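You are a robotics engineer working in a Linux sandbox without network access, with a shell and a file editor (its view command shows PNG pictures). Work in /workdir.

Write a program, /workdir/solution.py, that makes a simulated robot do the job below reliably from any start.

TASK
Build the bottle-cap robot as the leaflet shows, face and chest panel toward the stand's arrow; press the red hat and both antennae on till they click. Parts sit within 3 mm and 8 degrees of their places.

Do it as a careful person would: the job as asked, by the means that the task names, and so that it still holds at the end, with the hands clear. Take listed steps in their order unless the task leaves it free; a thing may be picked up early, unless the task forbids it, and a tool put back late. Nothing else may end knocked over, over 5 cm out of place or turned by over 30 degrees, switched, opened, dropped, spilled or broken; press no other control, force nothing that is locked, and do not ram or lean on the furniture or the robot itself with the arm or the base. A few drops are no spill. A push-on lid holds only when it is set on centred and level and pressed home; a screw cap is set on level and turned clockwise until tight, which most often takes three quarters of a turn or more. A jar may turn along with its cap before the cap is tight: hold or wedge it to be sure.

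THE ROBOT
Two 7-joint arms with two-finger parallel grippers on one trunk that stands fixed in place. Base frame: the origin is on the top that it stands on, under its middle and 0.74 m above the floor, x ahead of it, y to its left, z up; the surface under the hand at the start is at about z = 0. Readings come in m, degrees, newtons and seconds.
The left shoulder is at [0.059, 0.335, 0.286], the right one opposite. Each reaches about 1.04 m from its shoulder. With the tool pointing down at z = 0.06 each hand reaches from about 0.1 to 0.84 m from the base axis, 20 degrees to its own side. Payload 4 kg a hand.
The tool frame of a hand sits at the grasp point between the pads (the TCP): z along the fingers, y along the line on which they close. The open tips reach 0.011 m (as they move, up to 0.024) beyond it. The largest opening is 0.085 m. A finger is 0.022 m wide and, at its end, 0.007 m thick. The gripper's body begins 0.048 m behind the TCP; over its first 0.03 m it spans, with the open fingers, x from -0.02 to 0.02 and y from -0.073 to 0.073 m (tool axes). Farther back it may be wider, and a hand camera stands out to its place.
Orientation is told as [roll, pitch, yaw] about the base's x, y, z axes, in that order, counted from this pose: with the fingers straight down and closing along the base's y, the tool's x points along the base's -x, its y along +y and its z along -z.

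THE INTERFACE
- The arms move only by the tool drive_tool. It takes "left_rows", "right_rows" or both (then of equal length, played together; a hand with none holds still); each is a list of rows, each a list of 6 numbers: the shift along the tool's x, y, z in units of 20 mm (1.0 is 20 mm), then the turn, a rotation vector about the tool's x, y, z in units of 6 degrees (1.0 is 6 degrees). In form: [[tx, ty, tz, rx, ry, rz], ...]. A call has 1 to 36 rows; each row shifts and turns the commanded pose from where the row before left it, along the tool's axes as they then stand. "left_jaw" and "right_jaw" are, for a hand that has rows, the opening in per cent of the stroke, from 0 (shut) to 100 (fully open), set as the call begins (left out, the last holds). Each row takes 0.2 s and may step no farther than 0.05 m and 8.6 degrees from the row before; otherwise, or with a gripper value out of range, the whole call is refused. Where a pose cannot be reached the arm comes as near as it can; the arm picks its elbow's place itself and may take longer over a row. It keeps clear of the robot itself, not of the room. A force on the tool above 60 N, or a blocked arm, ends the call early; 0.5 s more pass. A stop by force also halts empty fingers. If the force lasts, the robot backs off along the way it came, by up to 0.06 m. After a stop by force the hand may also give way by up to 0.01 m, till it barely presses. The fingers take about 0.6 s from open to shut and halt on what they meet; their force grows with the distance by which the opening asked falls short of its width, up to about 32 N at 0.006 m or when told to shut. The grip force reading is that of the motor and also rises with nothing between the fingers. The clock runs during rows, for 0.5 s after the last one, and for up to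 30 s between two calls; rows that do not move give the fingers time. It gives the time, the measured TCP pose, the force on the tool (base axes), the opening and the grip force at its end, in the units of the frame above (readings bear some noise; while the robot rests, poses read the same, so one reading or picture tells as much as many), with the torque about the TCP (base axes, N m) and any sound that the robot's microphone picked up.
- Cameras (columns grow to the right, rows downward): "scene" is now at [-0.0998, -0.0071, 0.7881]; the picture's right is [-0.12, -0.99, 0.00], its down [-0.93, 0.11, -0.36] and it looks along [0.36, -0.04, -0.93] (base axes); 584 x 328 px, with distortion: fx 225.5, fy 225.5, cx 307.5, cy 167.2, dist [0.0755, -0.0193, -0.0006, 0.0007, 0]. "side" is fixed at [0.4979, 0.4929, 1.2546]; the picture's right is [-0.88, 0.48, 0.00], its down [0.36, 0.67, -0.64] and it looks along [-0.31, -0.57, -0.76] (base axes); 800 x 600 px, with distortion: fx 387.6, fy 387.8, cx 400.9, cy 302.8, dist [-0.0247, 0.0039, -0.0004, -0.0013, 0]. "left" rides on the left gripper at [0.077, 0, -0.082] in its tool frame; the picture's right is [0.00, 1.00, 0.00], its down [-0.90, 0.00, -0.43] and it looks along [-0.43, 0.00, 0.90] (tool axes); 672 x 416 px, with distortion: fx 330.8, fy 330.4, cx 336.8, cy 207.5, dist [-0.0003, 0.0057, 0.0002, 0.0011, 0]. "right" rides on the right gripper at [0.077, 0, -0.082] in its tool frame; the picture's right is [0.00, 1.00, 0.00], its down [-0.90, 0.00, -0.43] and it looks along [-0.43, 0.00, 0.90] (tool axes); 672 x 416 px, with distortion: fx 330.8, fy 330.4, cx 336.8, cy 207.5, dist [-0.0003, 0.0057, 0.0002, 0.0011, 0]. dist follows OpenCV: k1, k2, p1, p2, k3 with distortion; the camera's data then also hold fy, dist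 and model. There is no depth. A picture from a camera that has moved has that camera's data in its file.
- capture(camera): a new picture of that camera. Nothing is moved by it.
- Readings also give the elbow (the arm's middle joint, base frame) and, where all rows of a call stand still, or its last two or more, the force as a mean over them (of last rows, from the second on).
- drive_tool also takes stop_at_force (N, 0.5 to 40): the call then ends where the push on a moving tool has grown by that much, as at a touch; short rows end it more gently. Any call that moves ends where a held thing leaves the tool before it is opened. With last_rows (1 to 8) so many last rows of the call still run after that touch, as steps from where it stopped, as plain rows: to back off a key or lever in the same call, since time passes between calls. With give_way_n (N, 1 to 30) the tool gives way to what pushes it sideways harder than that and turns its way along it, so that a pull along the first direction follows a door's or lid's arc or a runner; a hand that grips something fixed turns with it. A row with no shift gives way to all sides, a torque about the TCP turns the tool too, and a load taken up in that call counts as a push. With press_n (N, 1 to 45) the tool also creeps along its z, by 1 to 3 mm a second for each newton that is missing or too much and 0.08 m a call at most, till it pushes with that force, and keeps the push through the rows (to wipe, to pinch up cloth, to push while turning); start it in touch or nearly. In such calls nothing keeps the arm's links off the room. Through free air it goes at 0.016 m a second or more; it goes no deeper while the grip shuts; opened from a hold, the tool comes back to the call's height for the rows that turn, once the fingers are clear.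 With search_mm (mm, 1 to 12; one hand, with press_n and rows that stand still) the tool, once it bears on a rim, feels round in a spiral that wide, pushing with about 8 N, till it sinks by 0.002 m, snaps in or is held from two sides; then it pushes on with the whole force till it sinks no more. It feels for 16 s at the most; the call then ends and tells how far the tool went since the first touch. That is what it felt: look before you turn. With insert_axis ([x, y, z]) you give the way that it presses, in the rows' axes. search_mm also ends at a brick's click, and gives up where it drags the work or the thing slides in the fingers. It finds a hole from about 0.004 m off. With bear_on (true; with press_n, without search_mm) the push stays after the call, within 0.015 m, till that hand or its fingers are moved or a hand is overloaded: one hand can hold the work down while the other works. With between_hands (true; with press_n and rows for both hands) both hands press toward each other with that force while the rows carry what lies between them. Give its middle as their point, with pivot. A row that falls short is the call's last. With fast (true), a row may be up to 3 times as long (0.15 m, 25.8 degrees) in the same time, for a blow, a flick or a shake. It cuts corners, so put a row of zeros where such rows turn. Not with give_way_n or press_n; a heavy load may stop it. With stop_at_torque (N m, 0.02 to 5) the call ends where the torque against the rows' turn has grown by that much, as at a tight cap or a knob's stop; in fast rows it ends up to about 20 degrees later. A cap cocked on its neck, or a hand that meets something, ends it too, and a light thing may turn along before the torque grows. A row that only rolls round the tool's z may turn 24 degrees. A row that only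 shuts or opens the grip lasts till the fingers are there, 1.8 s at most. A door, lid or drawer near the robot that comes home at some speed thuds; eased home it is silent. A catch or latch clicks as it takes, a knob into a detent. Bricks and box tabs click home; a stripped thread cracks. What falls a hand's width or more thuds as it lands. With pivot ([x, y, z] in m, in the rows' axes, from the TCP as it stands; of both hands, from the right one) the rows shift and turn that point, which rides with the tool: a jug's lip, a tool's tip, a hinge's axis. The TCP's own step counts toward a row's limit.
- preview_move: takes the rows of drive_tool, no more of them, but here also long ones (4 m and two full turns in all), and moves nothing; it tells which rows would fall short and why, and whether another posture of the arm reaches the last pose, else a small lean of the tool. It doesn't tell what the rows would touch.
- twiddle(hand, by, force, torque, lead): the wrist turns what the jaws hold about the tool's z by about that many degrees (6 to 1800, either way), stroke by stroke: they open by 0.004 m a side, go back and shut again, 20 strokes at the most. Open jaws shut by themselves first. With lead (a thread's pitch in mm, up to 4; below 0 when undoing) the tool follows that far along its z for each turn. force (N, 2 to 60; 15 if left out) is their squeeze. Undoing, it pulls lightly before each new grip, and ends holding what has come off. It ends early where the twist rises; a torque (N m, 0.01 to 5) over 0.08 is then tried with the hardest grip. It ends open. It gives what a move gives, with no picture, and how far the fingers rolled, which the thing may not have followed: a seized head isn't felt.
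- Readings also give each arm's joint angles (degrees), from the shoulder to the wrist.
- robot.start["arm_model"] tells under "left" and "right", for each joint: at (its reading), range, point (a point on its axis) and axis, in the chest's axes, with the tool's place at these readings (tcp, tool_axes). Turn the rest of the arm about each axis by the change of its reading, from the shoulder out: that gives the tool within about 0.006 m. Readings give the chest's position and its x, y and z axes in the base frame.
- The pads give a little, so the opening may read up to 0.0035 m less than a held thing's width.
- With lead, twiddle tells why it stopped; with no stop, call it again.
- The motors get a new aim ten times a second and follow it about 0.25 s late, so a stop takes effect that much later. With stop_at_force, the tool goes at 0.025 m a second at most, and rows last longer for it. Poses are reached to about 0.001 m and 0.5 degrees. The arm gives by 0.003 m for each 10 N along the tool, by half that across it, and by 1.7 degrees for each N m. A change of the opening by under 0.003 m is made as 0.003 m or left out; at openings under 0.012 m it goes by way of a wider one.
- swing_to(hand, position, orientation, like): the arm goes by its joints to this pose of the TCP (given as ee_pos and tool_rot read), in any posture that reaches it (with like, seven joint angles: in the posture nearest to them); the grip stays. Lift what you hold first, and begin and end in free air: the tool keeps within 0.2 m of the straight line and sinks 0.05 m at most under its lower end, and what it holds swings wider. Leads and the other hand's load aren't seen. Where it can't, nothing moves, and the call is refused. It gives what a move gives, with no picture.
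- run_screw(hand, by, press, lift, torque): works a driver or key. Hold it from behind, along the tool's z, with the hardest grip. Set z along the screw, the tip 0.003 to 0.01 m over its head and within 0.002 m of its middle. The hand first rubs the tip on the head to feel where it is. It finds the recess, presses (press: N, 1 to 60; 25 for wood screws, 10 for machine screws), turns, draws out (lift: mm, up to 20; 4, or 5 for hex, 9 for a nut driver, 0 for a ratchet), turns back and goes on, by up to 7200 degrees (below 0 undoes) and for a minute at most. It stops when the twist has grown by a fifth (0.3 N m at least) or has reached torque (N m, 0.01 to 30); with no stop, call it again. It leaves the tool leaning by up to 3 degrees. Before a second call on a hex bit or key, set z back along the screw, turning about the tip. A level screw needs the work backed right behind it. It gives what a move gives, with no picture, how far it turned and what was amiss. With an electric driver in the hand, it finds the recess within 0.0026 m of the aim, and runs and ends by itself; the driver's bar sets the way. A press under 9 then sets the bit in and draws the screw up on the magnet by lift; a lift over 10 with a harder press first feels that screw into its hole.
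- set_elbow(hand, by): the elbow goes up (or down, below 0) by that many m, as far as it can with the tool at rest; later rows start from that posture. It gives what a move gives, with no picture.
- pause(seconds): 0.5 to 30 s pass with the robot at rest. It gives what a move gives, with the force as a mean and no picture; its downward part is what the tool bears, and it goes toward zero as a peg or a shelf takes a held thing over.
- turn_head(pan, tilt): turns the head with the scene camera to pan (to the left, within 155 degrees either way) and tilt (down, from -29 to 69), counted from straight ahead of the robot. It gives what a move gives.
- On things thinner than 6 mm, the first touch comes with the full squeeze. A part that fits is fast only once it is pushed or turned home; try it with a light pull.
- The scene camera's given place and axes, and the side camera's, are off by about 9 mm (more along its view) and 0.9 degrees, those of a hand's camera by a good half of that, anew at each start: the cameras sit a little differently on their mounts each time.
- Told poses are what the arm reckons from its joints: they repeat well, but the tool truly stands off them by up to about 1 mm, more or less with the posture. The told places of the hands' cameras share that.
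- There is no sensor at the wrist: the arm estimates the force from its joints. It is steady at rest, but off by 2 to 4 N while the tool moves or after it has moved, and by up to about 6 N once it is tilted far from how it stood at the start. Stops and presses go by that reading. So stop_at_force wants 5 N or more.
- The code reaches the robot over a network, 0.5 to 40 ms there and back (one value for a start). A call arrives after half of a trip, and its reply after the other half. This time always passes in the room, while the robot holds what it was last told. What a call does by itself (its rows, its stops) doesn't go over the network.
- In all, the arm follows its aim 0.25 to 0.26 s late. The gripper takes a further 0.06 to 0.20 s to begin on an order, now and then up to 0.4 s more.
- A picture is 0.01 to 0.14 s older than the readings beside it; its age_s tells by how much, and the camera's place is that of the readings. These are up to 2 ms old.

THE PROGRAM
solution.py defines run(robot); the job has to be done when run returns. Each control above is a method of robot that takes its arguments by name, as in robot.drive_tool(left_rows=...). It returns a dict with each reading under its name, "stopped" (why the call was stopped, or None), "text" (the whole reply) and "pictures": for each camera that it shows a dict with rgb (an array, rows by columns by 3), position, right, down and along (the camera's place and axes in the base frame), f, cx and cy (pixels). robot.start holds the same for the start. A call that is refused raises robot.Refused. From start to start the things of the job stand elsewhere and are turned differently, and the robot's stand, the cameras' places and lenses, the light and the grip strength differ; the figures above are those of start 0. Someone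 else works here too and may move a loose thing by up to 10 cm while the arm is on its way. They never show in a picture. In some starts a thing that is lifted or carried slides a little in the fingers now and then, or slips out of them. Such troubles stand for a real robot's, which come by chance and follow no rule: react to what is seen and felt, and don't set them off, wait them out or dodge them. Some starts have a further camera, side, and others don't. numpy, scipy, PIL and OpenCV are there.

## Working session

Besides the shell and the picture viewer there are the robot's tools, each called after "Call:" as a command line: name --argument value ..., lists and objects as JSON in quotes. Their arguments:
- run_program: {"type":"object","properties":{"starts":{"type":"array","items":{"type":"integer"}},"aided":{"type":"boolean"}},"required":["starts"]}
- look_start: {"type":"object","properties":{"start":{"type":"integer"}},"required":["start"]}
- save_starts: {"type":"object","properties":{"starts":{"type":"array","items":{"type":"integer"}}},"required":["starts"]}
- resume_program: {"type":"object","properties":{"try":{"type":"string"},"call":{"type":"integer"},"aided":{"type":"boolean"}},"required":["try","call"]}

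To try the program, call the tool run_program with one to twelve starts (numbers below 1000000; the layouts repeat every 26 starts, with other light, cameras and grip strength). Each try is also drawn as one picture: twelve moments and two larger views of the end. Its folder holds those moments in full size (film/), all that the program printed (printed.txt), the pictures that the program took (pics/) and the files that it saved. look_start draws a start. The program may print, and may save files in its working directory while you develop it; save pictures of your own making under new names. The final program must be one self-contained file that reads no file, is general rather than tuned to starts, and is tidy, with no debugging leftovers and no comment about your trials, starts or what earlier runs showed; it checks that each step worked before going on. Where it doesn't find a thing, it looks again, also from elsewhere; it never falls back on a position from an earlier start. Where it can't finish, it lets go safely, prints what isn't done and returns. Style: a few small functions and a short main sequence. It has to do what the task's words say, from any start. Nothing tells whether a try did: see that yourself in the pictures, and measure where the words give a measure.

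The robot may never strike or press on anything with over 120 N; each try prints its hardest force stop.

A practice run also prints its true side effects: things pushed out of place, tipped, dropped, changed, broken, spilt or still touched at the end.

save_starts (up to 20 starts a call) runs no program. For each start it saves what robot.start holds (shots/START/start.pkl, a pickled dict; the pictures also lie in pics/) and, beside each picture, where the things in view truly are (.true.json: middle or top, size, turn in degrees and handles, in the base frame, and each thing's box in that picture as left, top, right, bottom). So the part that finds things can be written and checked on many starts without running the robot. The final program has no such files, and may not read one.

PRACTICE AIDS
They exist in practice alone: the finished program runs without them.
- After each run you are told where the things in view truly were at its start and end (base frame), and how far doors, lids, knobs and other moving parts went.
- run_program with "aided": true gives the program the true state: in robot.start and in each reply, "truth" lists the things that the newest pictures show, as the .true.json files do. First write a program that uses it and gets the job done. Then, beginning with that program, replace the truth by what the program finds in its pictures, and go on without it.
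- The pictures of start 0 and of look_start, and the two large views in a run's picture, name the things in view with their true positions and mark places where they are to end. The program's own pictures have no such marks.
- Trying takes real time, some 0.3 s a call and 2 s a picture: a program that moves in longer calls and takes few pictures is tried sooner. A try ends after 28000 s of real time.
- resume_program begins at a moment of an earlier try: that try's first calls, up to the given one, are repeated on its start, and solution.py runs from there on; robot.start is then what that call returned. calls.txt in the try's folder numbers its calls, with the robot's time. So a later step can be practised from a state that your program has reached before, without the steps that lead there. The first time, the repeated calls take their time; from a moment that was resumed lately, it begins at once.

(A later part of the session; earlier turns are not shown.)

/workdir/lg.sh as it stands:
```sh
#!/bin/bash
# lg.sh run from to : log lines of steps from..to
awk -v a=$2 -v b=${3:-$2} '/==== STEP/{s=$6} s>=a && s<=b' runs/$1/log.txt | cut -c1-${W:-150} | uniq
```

Call:
run_program --starts '[69,77,78,79,80,81,82,83,84,85,86,87]'

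```text
start 69: the program ran to its end; ended at 1147 s after 722 calls; force stops 0; side effects: none; picture: runs/027_start69/film.png
truly, at the start (base frame, m): robot stand middle [0.297, -0.185, 0.051], turned 76.0 degrees; wide bottle cap middle [0.304, -0.004, 0.011], turned -93.0 degrees; blue leg piece middle [0.205, -0.003, 0.016], turned -93.0 degrees; orange leg piece middle [0.218, 0.206, 0.016], turned -93.0 degrees; robot arm middle [0.229, -0.35, 0.035], turned -90.0 degrees; wide bottle cap middle [0.308, 0.076, 0.011], turned -93.0 degrees; blue leg piece middle [0.214, 0.137, 0.016], turned -93.0 degrees; orange leg piece middle [0.21, 0.067, 0.016], turned -93.0 degrees; robot body middle [0.332, -0.403, 0.067], turned -90.0 degrees; bottle cap middle [0.313, 0.166, 0.01], turned -93.0 degrees; robot head middle [0.332, -0.55, 0.024], turned -90.0 degrees; toothpaste cap middle [0.272, -0.576, 0.013], turned -170.0 degrees; teal painting t-shirt middle [0.513, -0.08, 0.037], its own corners (two of the hem, then the upper outer ends) [[0.433, -0.079, 0.002], [0.507, -0.068, 0.001], [0.562, -0.173, 0.001], [0.459, 0.003, 0.001]], the middle of its top edge [0.597, -0.093, 0.005], 19% lying open; robot leaflet middle [0.553, -0.512, 0.133], turned -97.0 degrees; grey parts tray middle [0.261, 0.099, 0.007], turned -93.0 degrees; beige parts tray middle [0.284, -0.465, 0.014], turned -90.0 degrees
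truly, at the end (base frame, m): robot stand middle [0.297, -0.187, 0.051], turned 76.0 degrees; wide bottle cap middle [0.303, -0.166, 0.025], turned -41.0 degrees; blue leg piece middle [0.291, -0.209, 0.044], turned -29.0 degrees; robot arm middle [0.283, -0.239, 0.126], turned -60.0 degrees; wide bottle cap middle [0.291, -0.209, 0.025], turned -162.0 degrees; blue leg piece middle [0.302, -0.166, 0.044], turned 116.0 degrees; robot arm middle [0.309, -0.137, 0.126], turned 18.0 degrees; robot body middle [0.297, -0.188, 0.143], turned 76.0 degrees; robot head middle [0.297, -0.189, 0.177], turned 76.0 degrees; antenna middle [0.302, -0.167, 0.209], turned 114.0 degrees; antenna middle [0.291, -0.21, 0.209], turned -70.0 degrees; toothpaste cap middle [0.297, -0.188, 0.206], turned 175.0 degrees

start 77: the program ran to its end; ended at 993 s after 679 calls; force stops 0; side effects: none; picture: runs/027_start77/film.png
truly, at the start (base frame, m): robot stand middle [0.31, -0.187, 0.051], turned -51.0 degrees; wide bottle cap middle [0.32, -0.011, 0.011], turned -88.0 degrees; blue leg piece middle [0.223, -0.02, 0.016], turned -88.0 degrees; orange leg piece middle [0.214, 0.19, 0.016], turned -88.0 degrees; robot arm middle [0.229, -0.35, 0.035], turned -90.0 degrees; wide bottle cap middle [0.317, 0.069, 0.011], turned -88.0 degrees; blue leg piece middle [0.217, 0.12, 0.016], turned -88.0 degrees; orange leg piece middle [0.22, 0.05, 0.016], turned -88.0 degrees; robot body middle [0.332, -0.403, 0.067], turned -90.0 degrees; bottle cap middle [0.313, 0.159, 0.01], turned -88.0 degrees; robot head middle [0.332, -0.55, 0.024], turned -90.0 degrees; toothpaste cap middle [0.27, -0.463, 0.013], turned 157.0 degrees; teal painting t-shirt middle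 [0.513, -0.079, 0.037], its own corners (two of the hem, then the upper outer ends) [[0.433, -0.078, 0.002], [0.507, -0.068, 0.001], [0.562, -0.173, 0.001], [0.459, 0.004, 0.001]], the middle of its top edge [0.597, -0.093, 0.005], 19% lying open; robot leaflet middle [0.559, -0.484, 0.133], turned -94.0 degrees; grey parts tray middle [0.268, 0.087, 0.007], turned -88.0 degrees; beige parts tray middle [0.284, -0.465, 0.014], turned -90.0 degrees
truly, at the end (base frame, m): robot stand middle [0.309, -0.185, 0.051], turned -51.0 degrees; robot arm middle [0.276, -0.143, 0.126], turned -86.0 degrees; wide bottle cap middle [0.295, -0.167, 0.025], turned 154.0 degrees; robot arm middle [0.342, -0.224, 0.126], turned 178.0 degrees; robot body middle [0.309, -0.184, 0.143], turned -51.0 degrees; robot head middle [0.308, -0.183, 0.177], turned -50.0 degrees; antenna middle [0.294, -0.166, 0.209], turned 121.0 degrees; antenna middle [0.323, -0.2, 0.209], turned -78.0 degrees; toothpaste cap middle [0.309, -0.184, 0.206], turned -115.0 degrees

start 78: the program ran to its end; ended at 1273 s after 769 calls; force stops 0; side effects: none; picture: runs/027_start78/film.png
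truly, at the start (base frame, m): robot stand middle [0.308, 0.037, 0.051], turned 0.0 degrees; wide bottle cap middle [0.322, 0.164, 0.011], turned -92.0 degrees; blue leg piece middle [0.224, 0.162, 0.016], turned -92.0 degrees; orange leg piece middle [0.231, 0.372, 0.016], turned -92.0 degrees; robot arm middle [0.228, -0.184, 0.035], turned -89.0 degrees; wide bottle cap middle [0.325, 0.244, 0.011], turned -92.0 degrees; blue leg piece middle [0.229, 0.302, 0.016], turned -92.0 degrees; orange leg piece middle [0.226, 0.232, 0.016], turned -92.0 degrees; robot arm middle [0.252, -0.336, 0.014], turned 70.0 degrees; robot body middle [0.331, -0.236, 0.067], turned -89.0 degrees; bottle cap middle [0.328, 0.334, 0.01], turned -92.0 degrees; robot head middle [0.333, -0.382, 0.024], turned -89.0 degrees; antenna middle [0.271, -0.396, 0.01], turned -20.0 degrees; antenna middle [0.066, -0.212, 0.006], turned -179.0 degrees; toothpaste cap middle [0.206, -0.387, 0.013], turned 78.0 degrees; teal painting t-shirt middle [0.513, 0.12, 0.037], its own corners (two of the hem, then the upper outer ends) [[0.433, 0.121, 0.002], [0.507, 0.132, 0.001], [0.562, 0.027, 0.001], [0.459, 0.203, 0.001]], the middle of its top edge [0.597, 0.107, 0.005], 19% lying open
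truly, at the end (base frame, m): robot stand middle [0.308, 0.035, 0.051], turned 1.0 degrees; wide bottle cap middle [0.287, 0.035, 0.025], turned -164.0 degrees; blue leg piece middle [0.286, 0.034, 0.044], turned 41.0 degrees; orange leg piece middle [0.33, 0.036, 0.068], turned 28.0 degrees; robot arm middle [0.254, 0.033, 0.126], turned -160.0 degrees; wide bottle cap middle [0.33, 0.035, 0.025], turned -13.0 degrees; blue leg piece middle [0.33, 0.035, 0.044], turned -69.0 degrees; robot arm middle [0.36, 0.037, 0.126], turned -17.0 degrees; robot body middle [0.307, 0.035, 0.143], turned 2.0 degrees; bottle cap middle [0.307, 0.035, 0.151], turned 118.0 degrees; robot head middle [0.306, 0.036, 0.177], turned 1.0 degrees; antenna middle [0.284, 0.035, 0.209], turned 140.0 degrees; antenna middle [0.328, 0.036, 0.209], turned 34.0 degrees; toothpaste cap middle [0.307, 0.035, 0.206], turned -170.0 degrees

start 79: the program ran to its end; ended at 1167 s after 750 calls; force stops 0; side effects: none; picture: runs/027_start79/film.png
truly, at the start (base frame, m): robot stand middle [0.336, -0.161, 0.051], turned -168.0 degrees; wide bottle cap middle [0.311, 0.013, 0.011], turned -112.0 degrees; blue leg piece middle [0.218, 0.044, 0.016], turned -112.0 degrees; orange leg piece middle [0.296, 0.24, 0.016], turned -112.0 degrees; robot arm middle [0.279, -0.3, 0.035], turned -90.0 degrees; wide bottle cap middle [0.341, 0.087, 0.011], turned -112.0 degrees; blue leg piece middle [0.27, 0.175, 0.016], turned -112.0 degrees; orange leg piece middle [0.244, 0.109, 0.016], turned -112.0 degrees; robot arm middle [0.287, -0.532, 0.014], turned -63.0 degrees; robot body middle [0.382, -0.353, 0.067], turned -90.0 degrees; bottle cap middle [0.374, 0.171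, 0.01], turned -112.0 degrees; robot head middle [0.382, -0.5, 0.024], turned -90.0 degrees; antenna middle [0.322, -0.39, 0.01], turned 96.0 degrees; antenna middle [0.179, -0.397, 0.006], turned -85.0 degrees; robot leaflet middle [0.602, -0.404, 0.133], turned -85.0 degrees; teal painting t-shirt middle [0.563, -0.03, 0.037], its own corners (two of the hem, then the upper outer ends) [[0.483, -0.029, 0.002], [0.557, -0.018, 0.001], [0.612, -0.123, 0.001], [0.509, 0.053, 0.001]], the middle of its top edge [0.647, -0.043, 0.005], 19% lying open
truly, at the end (base frame, m): robot stand middle [0.339, -0.163, 0.051], turned -168.0 degrees; wide bottle cap middle [0.318, -0.168, 0.025], turned -165.0 degrees; robot arm middle [0.39, -0.153, 0.126], turned -112.0 degrees; blue leg piece middle [0.318, -0.168, 0.044], turned 68.0 degrees; robot arm middle [0.287, -0.174, 0.126], turned 68.0 degrees; robot body middle [0.338, -0.163, 0.143], turned -168.0 degrees; robot head middle [0.339, -0.163, 0.177], turned -169.0 degrees; antenna middle [0.36, -0.159, 0.209], turned -43.0 degrees; antenna middle [0.317, -0.168, 0.209], turned -179.0 degrees; toothpaste cap middle [0.338, -0.163, 0.206], turned -165.0 degrees

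start 80: the program ran to its end; ended at 1785 s after 1052 calls; force stops 0; side effects: none; picture: runs/027_start80/film.png
truly, at the start (base frame, m): robot stand middle [0.346, -0.179, 0.051], turned 165.0 degrees; wide bottle cap middle [0.357, 0.02, 0.011], turned -91.0 degrees; blue leg piece middle [0.259, 0.016, 0.016], turned -91.0 degrees; orange leg piece middle [0.262, 0.226, 0.016], turned -91.0 degrees; robot arm middle [0.279, -0.3, 0.035], turned -90.0 degrees; wide bottle cap middle [0.358, 0.1, 0.011], turned -91.0 degrees; blue leg piece middle [0.261, 0.156, 0.016], turned -91.0 degrees; orange leg piece middle [0.26, 0.086, 0.016], turned -91.0 degrees; robot arm middle [0.242, -0.381, 0.014], turned 13.0 degrees; robot body middle [0.382, -0.353, 0.067], turned -90.0 degrees; bottle cap middle [0.36, 0.19, 0.01], turned -91.0 degrees; robot head middle [0.382, -0.5, 0.024], turned -90.0 degrees; antenna middle [0.321, -0.359, 0.01], turned -168.0 degrees; robot leaflet middle [0.625, -0.454, 0.133], turned -88.0 degrees; teal painting t-shirt middle [0.563, -0.03, 0.037], its own corners (two of the hem, then the upper outer ends) [[0.483, -0.029, 0.002], [0.557, -0.018, 0.001], [0.612, -0.123, 0.001], [0.509, 0.053, 0.001]], the middle of its top edge [0.647, -0.043, 0.005], 19% lying open; beige parts tray middle [0.334, -0.415, 0.014], turned -90.0 degrees
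truly, at the end (base frame, m): robot stand middle [0.348, -0.18, 0.051], turned 165.0 degrees; wide bottle cap middle [0.327, -0.175, 0.025], turned -130.0 degrees; blue leg piece middle [0.327, -0.175, 0.044], turned 161.0 degrees; robot arm middle [0.297, -0.166, 0.126], turned 48.0 degrees; robot body middle [0.347, -0.18, 0.143], turned 165.0 degrees; robot head middle [0.347, -0.179, 0.177], turned 147.0 degrees; antenna middle [0.321, -0.359, 0.01], turned -168.0 degrees; antenna middle [0.368, -0.182, 0.202], turned 12.0 degrees; toothpaste cap middle [0.347, -0.18, 0.206], turned -149.0 degrees
Not finished: the antenna is not to be seen. Parts not set on: antenna, antenna.

start 81: the program ran to its end; ended at 1256 s after 794 calls; force stops 0; side effects: none; picture: runs/027_start81/film.png
truly, at the start (base frame, m): robot stand middle [0.269, -0.198, 0.051], turned 35.0 degrees; wide bottle cap middle [0.295, -0.028, 0.011], turned -93.0 degrees; blue leg piece middle [0.197, -0.028, 0.016], turned -93.0 degrees; orange leg piece middle [0.207, 0.181, 0.016], turned -93.0 degrees; robot arm middle [0.229, -0.35, 0.035], turned -90.0 degrees; wide bottle cap middle [0.299, 0.052, 0.011], turned -93.0 degrees; blue leg piece middle [0.204, 0.111, 0.016], turned -93.0 degrees; orange leg piece middle [0.201, 0.041, 0.016], turned -93.0 degrees; robot body middle [0.332, -0.403, 0.067], turned -90.0 degrees; bottle cap middle [0.303, 0.142, 0.01], turned -93.0 degrees; robot head middle [0.332, -0.55, 0.024], turned -90.0 degrees; toothpaste cap middle [0.261, -0.499, 0.013], turned 61.0 degrees; robot leaflet middle [0.511, -0.455, 0.133], turned -92.0 degrees; teal painting t-shirt middle [0.513, -0.08, 0.037], its own corners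 (two of the hem, then the upper outer ends) [[0.433, -0.079, 0.002], [0.507, -0.068, 0.001], [0.562, -0.173, 0.001], [0.459, 0.003, 0.001]], the middle of its top edge [0.597, -0.093, 0.005], 19% lying open; beige parts tray middle [0.284, -0.465, 0.014], turned -90.0 degrees
truly, at the end (base frame, m): robot stand middle [0.268, -0.199, 0.051], turned 35.0 degrees; wide bottle cap middle [0.286, -0.187, 0.025], turned -78.0 degrees; blue leg piece middle [0.249, -0.212, 0.044], turned -145.0 degrees; robot arm middle [0.225, -0.227, 0.126], turned -53.0 degrees; wide bottle cap middle [0.25, -0.211, 0.025], turned 138.0 degrees; robot arm middle [0.311, -0.168, 0.126], turned 9.0 degrees; robot body middle [0.268, -0.198, 0.143], turned 35.0 degrees; robot head middle [0.268, -0.199, 0.177], turned 33.0 degrees; antenna middle [0.249, -0.211, 0.209], turned -75.0 degrees; antenna middle [0.286, -0.187, 0.209], turned 40.0 degrees; toothpaste cap middle [0.268, -0.198, 0.206], turned 59.0 degrees

start 82: the program ran to its end; ended at 1122 s after 729 calls; force stops 0; side effects: none; picture: runs/027_start82/film.png
truly, at the start (base frame, m): robot stand middle [0.271, -0.184, 0.051], turned 164.0 degrees; wide bottle cap middle [0.309, -0.013, 0.011], turned -84.0 degrees; blue leg piece middle [0.212, -0.028, 0.016], turned -84.0 degrees; orange leg piece middle [0.191, 0.181, 0.016], turned -84.0 degrees; robot arm middle [0.229, -0.35, 0.035], turned -90.0 degrees; wide bottle cap middle [0.301, 0.066, 0.011], turned -84.0 degrees; blue leg piece middle [0.198, 0.111, 0.016], turned -84.0 degrees; orange leg piece middle [0.205, 0.042, 0.016], turned -84.0 degrees; robot arm middle [0.25, -0.589, 0.014], turned -104.0 degrees; robot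 body middle [0.332, -0.403, 0.067], turned -90.0 degrees; bottle cap middle [0.292, 0.156, 0.01], turned -84.0 degrees; robot head middle [0.332, -0.55, 0.024], turned -90.0 degrees; teal painting t-shirt middle [0.513, -0.079, 0.037], its own corners (two of the hem, then the upper outer ends) [[0.433, -0.078, 0.002], [0.507, -0.068, 0.001], [0.562, -0.173, 0.001], [0.459, 0.004, 0.001]], the middle of its top edge [0.597, -0.093, 0.005], 19% lying open; robot leaflet middle [0.558, -0.432, 0.133], turned -96.0 degrees; beige parts tray middle [0.284, -0.465, 0.014], turned -90.0 degrees; grey parts tray middle [0.251, 0.081, 0.007], turned -84.0 degrees
truly, at the end (base frame, m): robot stand middle [0.271, -0.184, 0.051], turned 164.0 degrees; wide bottle cap middle [0.25, -0.178, 0.025], turned 150.0 degrees; robot arm middle [0.322, -0.2, 0.126], turned -69.0 degrees; wide bottle cap middle [0.293, -0.191, 0.025], turned 56.0 degrees; blue leg piece middle [0.25, -0.178, 0.044], turned 137.0 degrees; robot arm middle [0.221, -0.168, 0.126], turned 130.0 degrees; robot body middle [0.272, -0.184, 0.143], turned 164.0 degrees; robot head middle [0.272, -0.185, 0.177], turned 163.0 degrees; antenna middle [0.251, -0.178, 0.209], turned 51.0 degrees; antenna middle [0.293, -0.191, 0.209], turned -27.0 degrees; toothpaste cap middle [0.272, -0.184, 0.206], turned 64.0 degrees
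solution.py:1692: RuntimeWarning: invalid value encountered in arccos
  lambda b, plan: _p('TAKE', plan.thing.kind.name, plan.arm.side, 'cost %.1f' % plan.cost, _b(plan.thing.pose, plan.thing.shape.middle), 'tilt %.0f/%.0f' % tuple(np.degrees(np.arccos(-t.tool[2, 2])) for t in (plan.take, plan.put)), 'w %.1f open %.1f' % (plan.grip.width, plan.take.opening)))

start 83: the program ran to its end; ended at 1124 s after 703 calls; force stops 0; side effects: none; picture: runs/027_start83/film.png
truly, at the start (base frame, m): robot stand middle [0.324, 0.041, 0.051], turned 161.0 degrees; wide bottle cap middle [0.287, 0.179, 0.011], turned -96.0 degrees; blue leg piece middle [0.189, 0.184, 0.016], turned -96.0 degrees; orange leg piece middle [0.211, 0.393, 0.016], turned -96.0 degrees; robot arm middle [0.229, -0.15, 0.035], turned -90.0 degrees; wide bottle cap middle [0.296, 0.258, 0.011], turned -96.0 degrees; blue leg piece middle [0.204, 0.323, 0.016], turned -96.0 degrees; orange leg piece middle [0.197, 0.254, 0.016], turned -96.0 degrees; robot arm middle [0.099, -0.231, 0.01], turned -158.0 degrees; robot body middle [0.332, -0.203, 0.067], turned -90.0 degrees; bottle cap middle [0.305, 0.348, 0.01], turned -96.0 degrees; robot head middle [0.332, -0.35, 0.024], turned -90.0 degrees; antenna middle [0.252, -0.38, 0.01], turned -133.0 degrees; antenna middle [0.189, -0.306, 0.01], turned 154.0 degrees; toothpaste cap middle [0.191, -0.364, 0.013], turned 63.0 degrees; robot leaflet middle [0.508, -0.283, 0.133], turned -89.0 degrees
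truly, at the end (base frame, m): robot stand middle [0.325, 0.04, 0.051], turned 161.0 degrees; wide bottle cap middle [0.346, 0.033, 0.025], turned -131.0 degrees; blue leg piece middle [0.346, 0.033, 0.044], turned 111.0 degrees; orange leg piece middle [0.304, 0.047, 0.068], turned 24.0 degrees; robot arm middle [0.375, 0.024, 0.126], turned -47.0 degrees; wide bottle cap middle [0.304, 0.046, 0.025], turned -22.0 degrees; blue leg piece middle [0.305, 0.047, 0.044], turned 141.0 degrees; robot arm middle [0.274, 0.055, 0.126], turned -90.0 degrees; robot body middle [0.325, 0.04, 0.143], turned 163.0 degrees; bottle cap middle [0.325, 0.04, 0.151], turned -158.0 degrees; robot head middle [0.325, 0.04, 0.177], turned 164.0 degrees; antenna middle [0.346, 0.034, 0.209], turned 33.0 degrees; antenna middle [0.304, 0.046, 0.209], turned -103.0 degrees; toothpaste cap middle [0.325, 0.04, 0.206], turned 32.0 degrees

start 84: the program ran to its end; ended at 1358 s after 818 calls; force stops 0; side effects: none; picture: runs/027_start84/film.png
truly, at the start (base frame, m): robot stand middle [0.284, -0.183, 0.051], turned 166.0 degrees; wide bottle cap middle [0.328, -0.005, 0.011], turned -92.0 degrees; blue leg piece middle [0.23, -0.007, 0.016], turned -92.0 degrees; orange leg piece middle [0.237, 0.203, 0.016], turned -92.0 degrees; robot arm middle [0.245, -0.36, 0.035], turned -96.0 degrees; wide bottle cap middle [0.331, 0.075, 0.011], turned -92.0 degrees; blue leg piece middle [0.235, 0.133, 0.016], turned -92.0 degrees; orange leg piece middle [0.232, 0.063, 0.016], turned -92.0 degrees; robot body middle [0.342, -0.424, 0.067], turned -96.0 degrees; bottle cap middle [0.334, 0.165, 0.01], turned -92.0 degrees; robot head middle [0.325, -0.57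, 0.024], turned -96.0 degrees; toothpaste cap middle [0.263, -0.494, 0.013], turned 77.0 degrees; teal painting t-shirt middle [0.513, -0.08, 0.037], its own corners (two of the hem, then the upper outer ends) [[0.433, -0.079, 0.002], [0.507, -0.068, 0.001], [0.562, -0.173, 0.001], [0.459, 0.003, 0.001]], the middle of its top edge [0.597, -0.093, 0.005], 19% lying open; robot leaflet middle [0.538, -0.521, 0.133], turned -88.0 degrees; grey parts tray middle [0.283, 0.096, 0.007], turned -92.0 degrees; beige parts tray middle [0.287, -0.481, 0.014], turned -96.0 degrees
truly, at the end (base frame, m): robot stand middle [0.285, -0.184, 0.051], turned 166.0 degrees; wide bottle cap middle [0.264, -0.179, 0.025], turned 134.0 degrees; robot arm middle [0.338, -0.198, 0.126], turned -50.0 degrees; blue leg piece middle [0.264, -0.179, 0.044], turned -160.0 degrees; robot arm middle [0.235, -0.17, 0.126], turned 72.0 degrees; robot body middle [0.286, -0.184, 0.143], turned 165.0 degrees; robot head middle [0.287, -0.185, 0.177], turned 165.0 degrees; antenna middle [0.265, -0.179, 0.209], turned -63.0 degrees; antenna middle [0.308, -0.19, 0.209], turned -26.0 degrees; toothpaste cap middle [0.286, -0.184, 0.206], turned -106.0 degrees

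start 85: the program ran to its end; ended at 1202 s after 753 calls; force stops 0; side effects: none; picture: runs/027_start85/film.png
truly, at the start (base frame, m): robot stand middle [0.298, 0.049, 0.051], turned 146.0 degrees; wide bottle cap middle [0.339, 0.191, 0.011], turned -92.0 degrees; blue leg piece middle [0.241, 0.189, 0.016], turned -92.0 degrees; orange leg piece middle [0.247, 0.398, 0.016], turned -92.0 degrees; robot arm middle [0.239, -0.169, 0.035], turned -93.0 degrees; wide bottle cap middle [0.341, 0.271, 0.011], turned -92.0 degrees; blue leg piece middle [0.245, 0.328, 0.016], turned -92.0 degrees; orange leg piece middle [0.243, 0.259, 0.016], turned -92.0 degrees; robot arm middle [0.265, -0.415, 0.014], turned 89.0 degrees; robot body middle [0.339, -0.228, 0.067], turned -93.0 degrees; bottle cap middle [0.344, 0.361, 0.01], turned -92.0 degrees; robot head middle [0.331, -0.374, 0.024], turned -93.0 degrees; antenna middle [0.274, -0.329, 0.01], turned -93.0 degrees; antenna middle [0.204, -0.349, 0.01], turned -33.0 degrees; toothpaste cap middle [0.263, -0.272, 0.013], turned 44.0 degrees; teal painting t-shirt middle [0.513, 0.12, 0.037], its own corners (two of the hem, then the upper outer ends) [[0.433, 0.121, 0.002], [0.507, 0.132, 0.001], [0.562, 0.027, 0.001], [0.459, 0.203, 0.001]], the middle of its top edge [0.597, 0.107, 0.005], 19% lying open
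truly, at the end (base frame, m): robot stand middle [0.299, 0.046, 0.051], turned 146.0 degrees; wide bottle cap middle [0.317, 0.033, 0.025], turned 171.0 degrees; blue leg piece middle [0.317, 0.034, 0.044], turned 126.0 degrees; robot arm middle [0.343, 0.017, 0.126], turned -80.0 degrees; wide bottle cap middle [0.28, 0.058, 0.025], turned 160.0 degrees; blue leg piece middle [0.281, 0.058, 0.044], turned 130.0 degrees; robot arm middle [0.254, 0.075, 0.126], turned -57.0 degrees; robot body middle [0.298, 0.047, 0.143], turned 147.0 degrees; robot head middle [0.299, 0.047, 0.177], turned 147.0 degrees; antenna middle [0.317, 0.035, 0.209], turned -46.0 degrees; antenna middle [0.281, 0.059, 0.209], turned 135.0 degrees; toothpaste cap middle [0.298, 0.047, 0.206], turned 43.0 degrees

start 86: the program ran to its end; ended at 1171 s after 737 calls; force stops 0; side effects: none; picture: runs/027_start86/film.png
truly, at the start (base frame, m): robot stand middle [0.394, -0.166, 0.051], turned -28.0 degrees; wide bottle cap middle [0.375, 0.024, 0.011], turned -90.0 degrees; blue leg piece middle [0.276, 0.02, 0.016], turned -90.0 degrees; orange leg piece middle [0.278, 0.23, 0.016], turned -90.0 degrees; robot arm middle [0.286, -0.311, 0.035], turned -89.0 degrees; wide bottle cap middle [0.375, 0.104, 0.011], turned -90.0 degrees; blue leg piece middle [0.278, 0.16, 0.016], turned -90.0 degrees; orange leg piece middle [0.277, 0.09, 0.016], turned -90.0 degrees; robot arm middle [0.303, -0.412, 0.014], turned -119.0 degrees; robot body middle [0.389, -0.363, 0.067], turned -89.0 degrees; bottle cap middle [0.376, 0.194, 0.01], turned -90.0 degrees; robot head middle [0.391, -0.51, 0.024], turned -89.0 degrees; antenna middle [0.2, -0.36, 0.006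], turned -160.0 degrees; antenna middle [0.14, -0.435, 0.006], turned -55.0 degrees; toothpaste cap middle [0.314, -0.557, 0.013], turned -48.0 degrees; robot leaflet middle [0.609, -0.408, 0.133], turned -85.0 degrees
truly, at the end (base frame, m): robot stand middle [0.395, -0.167, 0.051], turned -28.0 degrees; wide bottle cap middle [0.415, -0.176, 0.025], turned 123.0 degrees; blue leg piece middle [0.376, -0.156, 0.044], turned 76.0 degrees; orange leg piece middle [0.416, -0.177, 0.068], turned -164.0 degrees; robot arm middle [0.349, -0.141, 0.126], turned 171.0 degrees; wide bottle cap middle [0.376, -0.157, 0.025], turned 34.0 degrees; blue leg piece middle [0.415, -0.177, 0.044], turned -128.0 degrees; orange leg piece middle [0.376, -0.156, 0.068], turned 33.0 degrees; robot arm middle [0.44, -0.192, 0.126], turned 126.0 degrees; robot body middle [0.395, -0.166, 0.143], turned -28.0 degrees; bottle cap middle [0.394, -0.167, 0.151], turned -170.0 degrees; robot head middle [0.394, -0.167, 0.177], turned -27.0 degrees; antenna middle [0.413, -0.177, 0.209], turned -68.0 degrees; antenna middle [0.374, -0.157, 0.209], turned 140.0 degrees; toothpaste cap middle [0.395, -0.166, 0.206], turned -165.0 degrees

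start 87: the program ran to its end; ended at 1023 s after 732 calls; force stops 0; side effects: none; picture: runs/027_start87/film.png
truly, at the start (base frame, m): robot stand middle [0.285, -0.173, 0.051], turned 23.0 degrees; wide bottle cap middle [0.29, -0.007, 0.011], turned -98.0 degrees; orange leg piece middle [0.22, 0.209, 0.016], turned -98.0 degrees; wide bottle cap middle [0.3, 0.072, 0.011], turned -98.0 degrees; blue leg piece middle [0.211, 0.14, 0.016], turned -98.0 degrees; orange leg piece middle [0.201, 0.07, 0.016], turned -98.0 degrees; robot body middle [0.338, -0.413, 0.067], turned -93.0 degrees; bottle cap middle [0.312, 0.161, 0.01], turned -98.0 degrees; robot head middle [0.33, -0.56, 0.024], turned -93.0 degrees; teal painting t-shirt middle [0.513, -0.08, 0.037], its own corners (two of the hem, then the upper outer ends) [[0.433, -0.079, 0.002], [0.507, -0.068, 0.001], [0.562, -0.173, 0.001], [0.459, 0.003, 0.001]], the middle of its top edge [0.597, -0.093, 0.005], 19% lying open; grey parts tray middle [0.255, 0.098, 0.007], turned -98.0 degrees; robot leaflet middle [0.54, -0.424, 0.133], turned -90.0 degrees; beige parts tray middle [0.286, -0.473, 0.014], turned -93.0 degrees
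truly, at the end (base frame, m): robot stand middle [0.283, -0.173, 0.051], turned 23.0 degrees; wide bottle cap middle [0.303, -0.165, 0.025], turned -84.0 degrees; orange leg piece middle [0.303, -0.165, 0.068], turned -17.0 degrees; wide bottle cap middle [0.262, -0.181, 0.025], turned -55.0 degrees; blue leg piece middle [0.304, -0.165, 0.044], turned -175.0 degrees; orange leg piece middle [0.262, -0.182, 0.068], turned 19.0 degrees; robot body middle [0.284, -0.174, 0.143], turned 23.0 degrees; robot head middle [0.284, -0.174, 0.177], turned 25.0 degrees; antenna middle [0.304, -0.165, 0.209], turned 91.0 degrees; antenna middle [0.264, -0.184, 0.209], turned 140.0 degrees; toothpaste cap middle [0.284, -0.174, 0.206], turned -123.0 degrees
```

```bash
cd /workdir; wc -l src/*; ls runs | tail -14; ./lg.sh 027_start80 13 15 | grep -v '^       ' | cut -c1-200 | head -120
```

```text
  191 src/a_geometry.py
  223 src/b_parts.py
  275 src/c_vision.py
  138 src/d_arm.py
  380 src/e_bench.py
  137 src/f_plan.py
  292 src/g_job.py
   85 src/z_dev.py
 1721 total
026_start75
026_start76
027_start69
027_start77
027_start78
027_start79
027_start80
027_start81
027_start82
027_start83
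027_start84
027_start85
027_start86
027_start87
[560 821s #125] ==== STEP 13 antenna
[560 821s #125] TAKE antenna right cost 8.9 [ 182.6 -469.2    6.6] yaw -142.5 tilt 89.5 tilt 44/45 w 11.6 open 25.6
[572 838s #128] review [125, 126, 127] antenna missing [] tray [ 332.1 -416.8    0.5] yaw -90.3
[574 840s #128]   push short 0.7 [-0.4 -0.5 -0.2] z 26.6 load 2.7 open 25.5
[576 843s #128] taken, opening 11.7
[585 860s #130] held moved [0.4 0.8 0.1] [-2.3 -2.6 -0.6] 0.71/48
[588 862s #131] locate [128, 129, 130] ['stand', 'body', 'head']
[588 862s #131] held moved [0.3 0.9 0.1] [-1.7 -2.7 -1.2] 0.66/49
[591 866s #131]     drive_tool [] stopped in row 4 (right hand): the force on the tool changed by as much as was asked; the commanded pose now lies on
[591 866s #131]   push short 6.9 [-0.2  0.1  6.9] z 227.7 load 1.5 open 11.7
[598 872s #133] held moved [ 0.2 -0.  -0. ] [-0.9 -0.5 -0. ] 0.71/49
[601 874s #134] locate [131, 132, 133] ['stand', 'head']
[601 874s #134] held moved [0.1 0.2 0. ] [-0.7 -0.4 -0.4] 0.67/51
[604 879s #134]     drive_tool [] stopped in row 4 (right hand): the force on the tool changed by as much as was asked; the commanded pose now lies on
[604 879s #134]   push short 5.1 [ 0.5 -0.6  5. ] z 225.9 load 0.6 open 11.7
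[611 885s #136] held moved [ 0.2 -0.1 -0.1] [-0.9 -0.1  0. ] 0.65/50
[614 887s #137] locate [134, 135, 136] ['stand', 'body', 'head']
[614 887s #137] held moved [ 0.2 -0.1  0. ] [-0.5  0.4 -0.3] 0.68/50
[617 892s #137]     drive_tool [] stopped in row 4 (right hand): the force on the tool changed by as much as was asked; the commanded pose now lies on
[617 892s #137]   push short 6.6 [-0.   0.2  6.6] z 227.3 load 1.7 open 11.7
[624 897s #139] held moved [ 0.3 -0.7 -0. ] [2.2 0.5 1.4] 0.73/48
[627 900s #140] locate [137, 138, 139] ['stand', 'body', 'head']
[627 900s #140] held moved [0.2 0.  0. ] [-0.4  0.4 -0. ] 0.68/50
[630 904s #140]     drive_tool [] stopped in row 4 (right hand): the force on the tool changed by as much as was asked; the commanded pose now lies on
[630 904s #140]   push short 7.1 [ 0.2 -0.9  7.1] z 227.5 load 2.0 open 11.7
[637 910s #142] held moved [ 0.2 -0.2  0. ] [ 0.2 -0.5  1. ] 0.72/50
[640 912s #143] locate [140, 141, 142] ['stand', 'body', 'head']
[640 912s #143] held moved [ 0.3 -0.1  0.1] [0.5 0.6 0.5] 0.68/50
[643 916s #143]     drive_tool [] stopped in row 4 (right hand): the force on the tool changed by as much as was asked; the commanded pose now lies on
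[643 916s #143]   push short 7.2 [-0.4  0.   7.2] z 227.8 load 0.4 open 11.7
[650 922s #145] held moved [0.2 0.1 0. ] [-0.8 -0.5  0.2] 0.73/50
[653 924s #146] locate [143, 144, 145] ['stand', 'head']
[653 924s #146] held moved [ 0.3 -0.4  0.1] [1.2 1.  0.5] 0.69/49
[656 928s #146]     drive_tool [] stopped in row 4 (right hand): the force on the tool changed by as much as was asked; the commanded pose now lies on
[656 928s #146]   push short 6.7 [0.6 0.2 6.7] z 227.6 load 1.2 open 11.7
[663 934s #148] held moved [ 0.3 -0.3  0.1] [1.2 0.1 0.8] 0.88/48
[666 936s #149] locate [146, 147, 148] ['stand', 'body', 'head']
[666 936s #149] held moved [ 0.2 -0.1  0.1] [0.7 0.4 0.6] 0.82/48
[669 940s #149]   push short 4.3 [-1.6  1.1  3.8] z 225.0 load 10.9 open 11.7
[676 946s #151] held moved [ 3.  -0.8  3.2] [ 1.8 -2.2  1.8] 0.71/52
[679 949s #152] locate [149, 150, 151] ['stand', 'body', 'head']
[679 949s #152] held moved [ 3.1 -0.8  3.3] [ 1.7 -1.8  1.7] 0.57/52
[682 953s #152]   push short 0.8 [-0.4 -0.6  0.3] z 220.8 load 3.4 open 11.7
[683 954s #152]   push short 2.0 [-0.2 -0.9  1.8] z 220.3 load 7.4 open 11.7
[684 954s #152]   push short 3.6 [ 0.4 -1.5  3.3] z 219.8 load 11.2 open 11.7
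[685 955s #152] pressed False [ 383.9 -204.8  220.4]
[692 960s #154] locate [152, 153] ['stand', 'body', 'head']
[692 960s #154] in place False [152, 153] [ 0.9 -0.5 -0. ] [-0.4  0.2  0.1] 0.11/54 0.21/54
[696 971s #155] locate [152, 153, 154] ['stand', 'body', 'head']
[696 971s #155] in place False [152, 153, 154] [ 0.8 -1.  -0.1] [-0.6  0.5 -0. ] 0.12/50 0.19/54 0.12/46
[699 979s #156] locate [152, 153, 154, 155] ['stand', 'body', 'head']
[699 979s #156] in place False [152, 153, 154, 155] [ 1.  -1.9  0.5] [-1.3 -0.2  0.5] 0.14/52 0.19/53 0.12/46 0.13/46
[702 991s #157] locate [152, 153, 154, 155, 156] ['stand', 'body', 'head']
[702 991s #157] in place False [152, 153, 154, 155, 156] [ 0.2 -2.   1.7] [-1.5 -0.2  0.3] 0.08/52 0.20/54 0.11/47 0.13/46 0.07/47
[711 1008s #160] review [157, 158, 159] None missing ['antenna'] tray [ 332.9 -415.8   -0.4] yaw -90.4
[720 1028s #163] review [160, 161, 162] None missing ['antenna'] tray [ 332.3 -415.4    0.1] yaw -90.3
[731 1050s #166] review [163, 164, 165] None missing ['antenna'] tray [ 333.  -415.7    0.1] yaw -90.3
[741 1070s #169] review [166, 167, 168] None missing ['antenna'] tray [ 333.6 -415.2    0.1] yaw -90.3
[750 1090s #172] review [169, 170, 171] None missing ['antenna'] tray [ 333.9 -415.8   -0.8] yaw -90.4
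[761 1112s #175] review [172, 173, 174] None missing ['antenna'] tray [ 333.9 -415.8   -0.8] yaw -90.4
[770 1132s #178] review [175, 176, 177] None missing ['antenna'] tray [ 333.9 -415.8   -0.8] yaw -90.4
[783 1157s #181] review [178, 179, 180] None missing ['antenna'] tray [ 333.3 -417.9   -1.3] yaw -90.4
[792 1173s #184] review [181, 182, 183] None missing ['antenna'] tray [ 334.5 -417.2   -1.2] yaw -90.4
[801 1190s #187] review [184, 185, 186] None missing ['antenna'] tray [ 333.9 -414.9   -0.5] yaw -90.5
[810 1210s #190] review [187, 188, 189] None missing ['antenna'] tray [ 334.8 -415.5   -0.9] yaw -90.4
[825 1240s #193] review [190, 191, 192] None missing ['antenna'] tray [ 334.8 -415.5   -0.9] yaw -90.4
[834 1262s #196] review [193, 194, 195] None missing ['antenna'] tray [ 334.8 -415.5   -0.9] yaw -90.4
[845 1284s #199] review [196, 197, 198] None missing ['antenna'] tray [ 335.1 -417.2   -0.5] yaw -90.8
[864 1348s #202] review [199, 200, 201] None missing ['antenna'] tray [ 335.1 -417.2   -0.5] yaw -90.8
[875 1369s #205] review [202, 203, 204] None missing ['antenna'] tray [ 335.1 -417.2   -0.5] yaw -90.8
[892 1406s #208] review [205, 206, 207] None missing ['antenna'] tray [ 335.  -418.3   -1. ] yaw -90.5
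[908 1443s #211] review [208, 209, 210] None missing ['antenna'] tray [ 335.  -418.3   -1. ] yaw -90.5
[919 1463s #214] review [211, 212, 213] None missing ['antenna'] tray [ 335.  -418.3   -1. ] yaw -90.5
[932 1487s #217] review [214, 215, 216] None missing ['antenna'] tray [ 335.2 -415.    -0.1] yaw -91.0
[941 1507s #220] review [217, 218, 219] None missing ['antenna'] tray [ 335.8 -414.5   -1.1] yaw -90.5
[950 1527s #223] review [220, 221, 222] None missing ['antenna'] tray [ 336.6 -416.9   -1.6] yaw -90.3
[960 1547s #226] review [223, 224, 225] None missing ['antenna'] tray [ 336.6 -415.3   -1.4] yaw -90.5
[978 1580s #229] review [226, 227, 228] None missing ['antenna'] tray [ 336.6 -415.3   -1.4] yaw -90.5
[987 1604s #232] review [229, 230, 231] None missing ['antenna'] tray [ 336.6 -415.3   -1.4] yaw -90.5
[996 1627s #235] review [232, 233, 234] None missing ['antenna'] tray [ 336.6 -415.3   -1.4] yaw -90.5
[1005 1651s #238] review [235, 236, 237] None missing ['antenna'] tray [ 336.6 -415.3   -1.4] yaw -90.5
[1018 1676s #241] review [238, 239, 240] None missing ['antenna'] tray [ 337.7 -416.1   -1.4] yaw -90.5
[1050 1780s #244] review [241, 242, 243] None missing ['antenna'] tray [ 337.7 -416.1   -1.4] yaw -90.5
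[1052 1785s #244] END cpu 146 pictures 244
```

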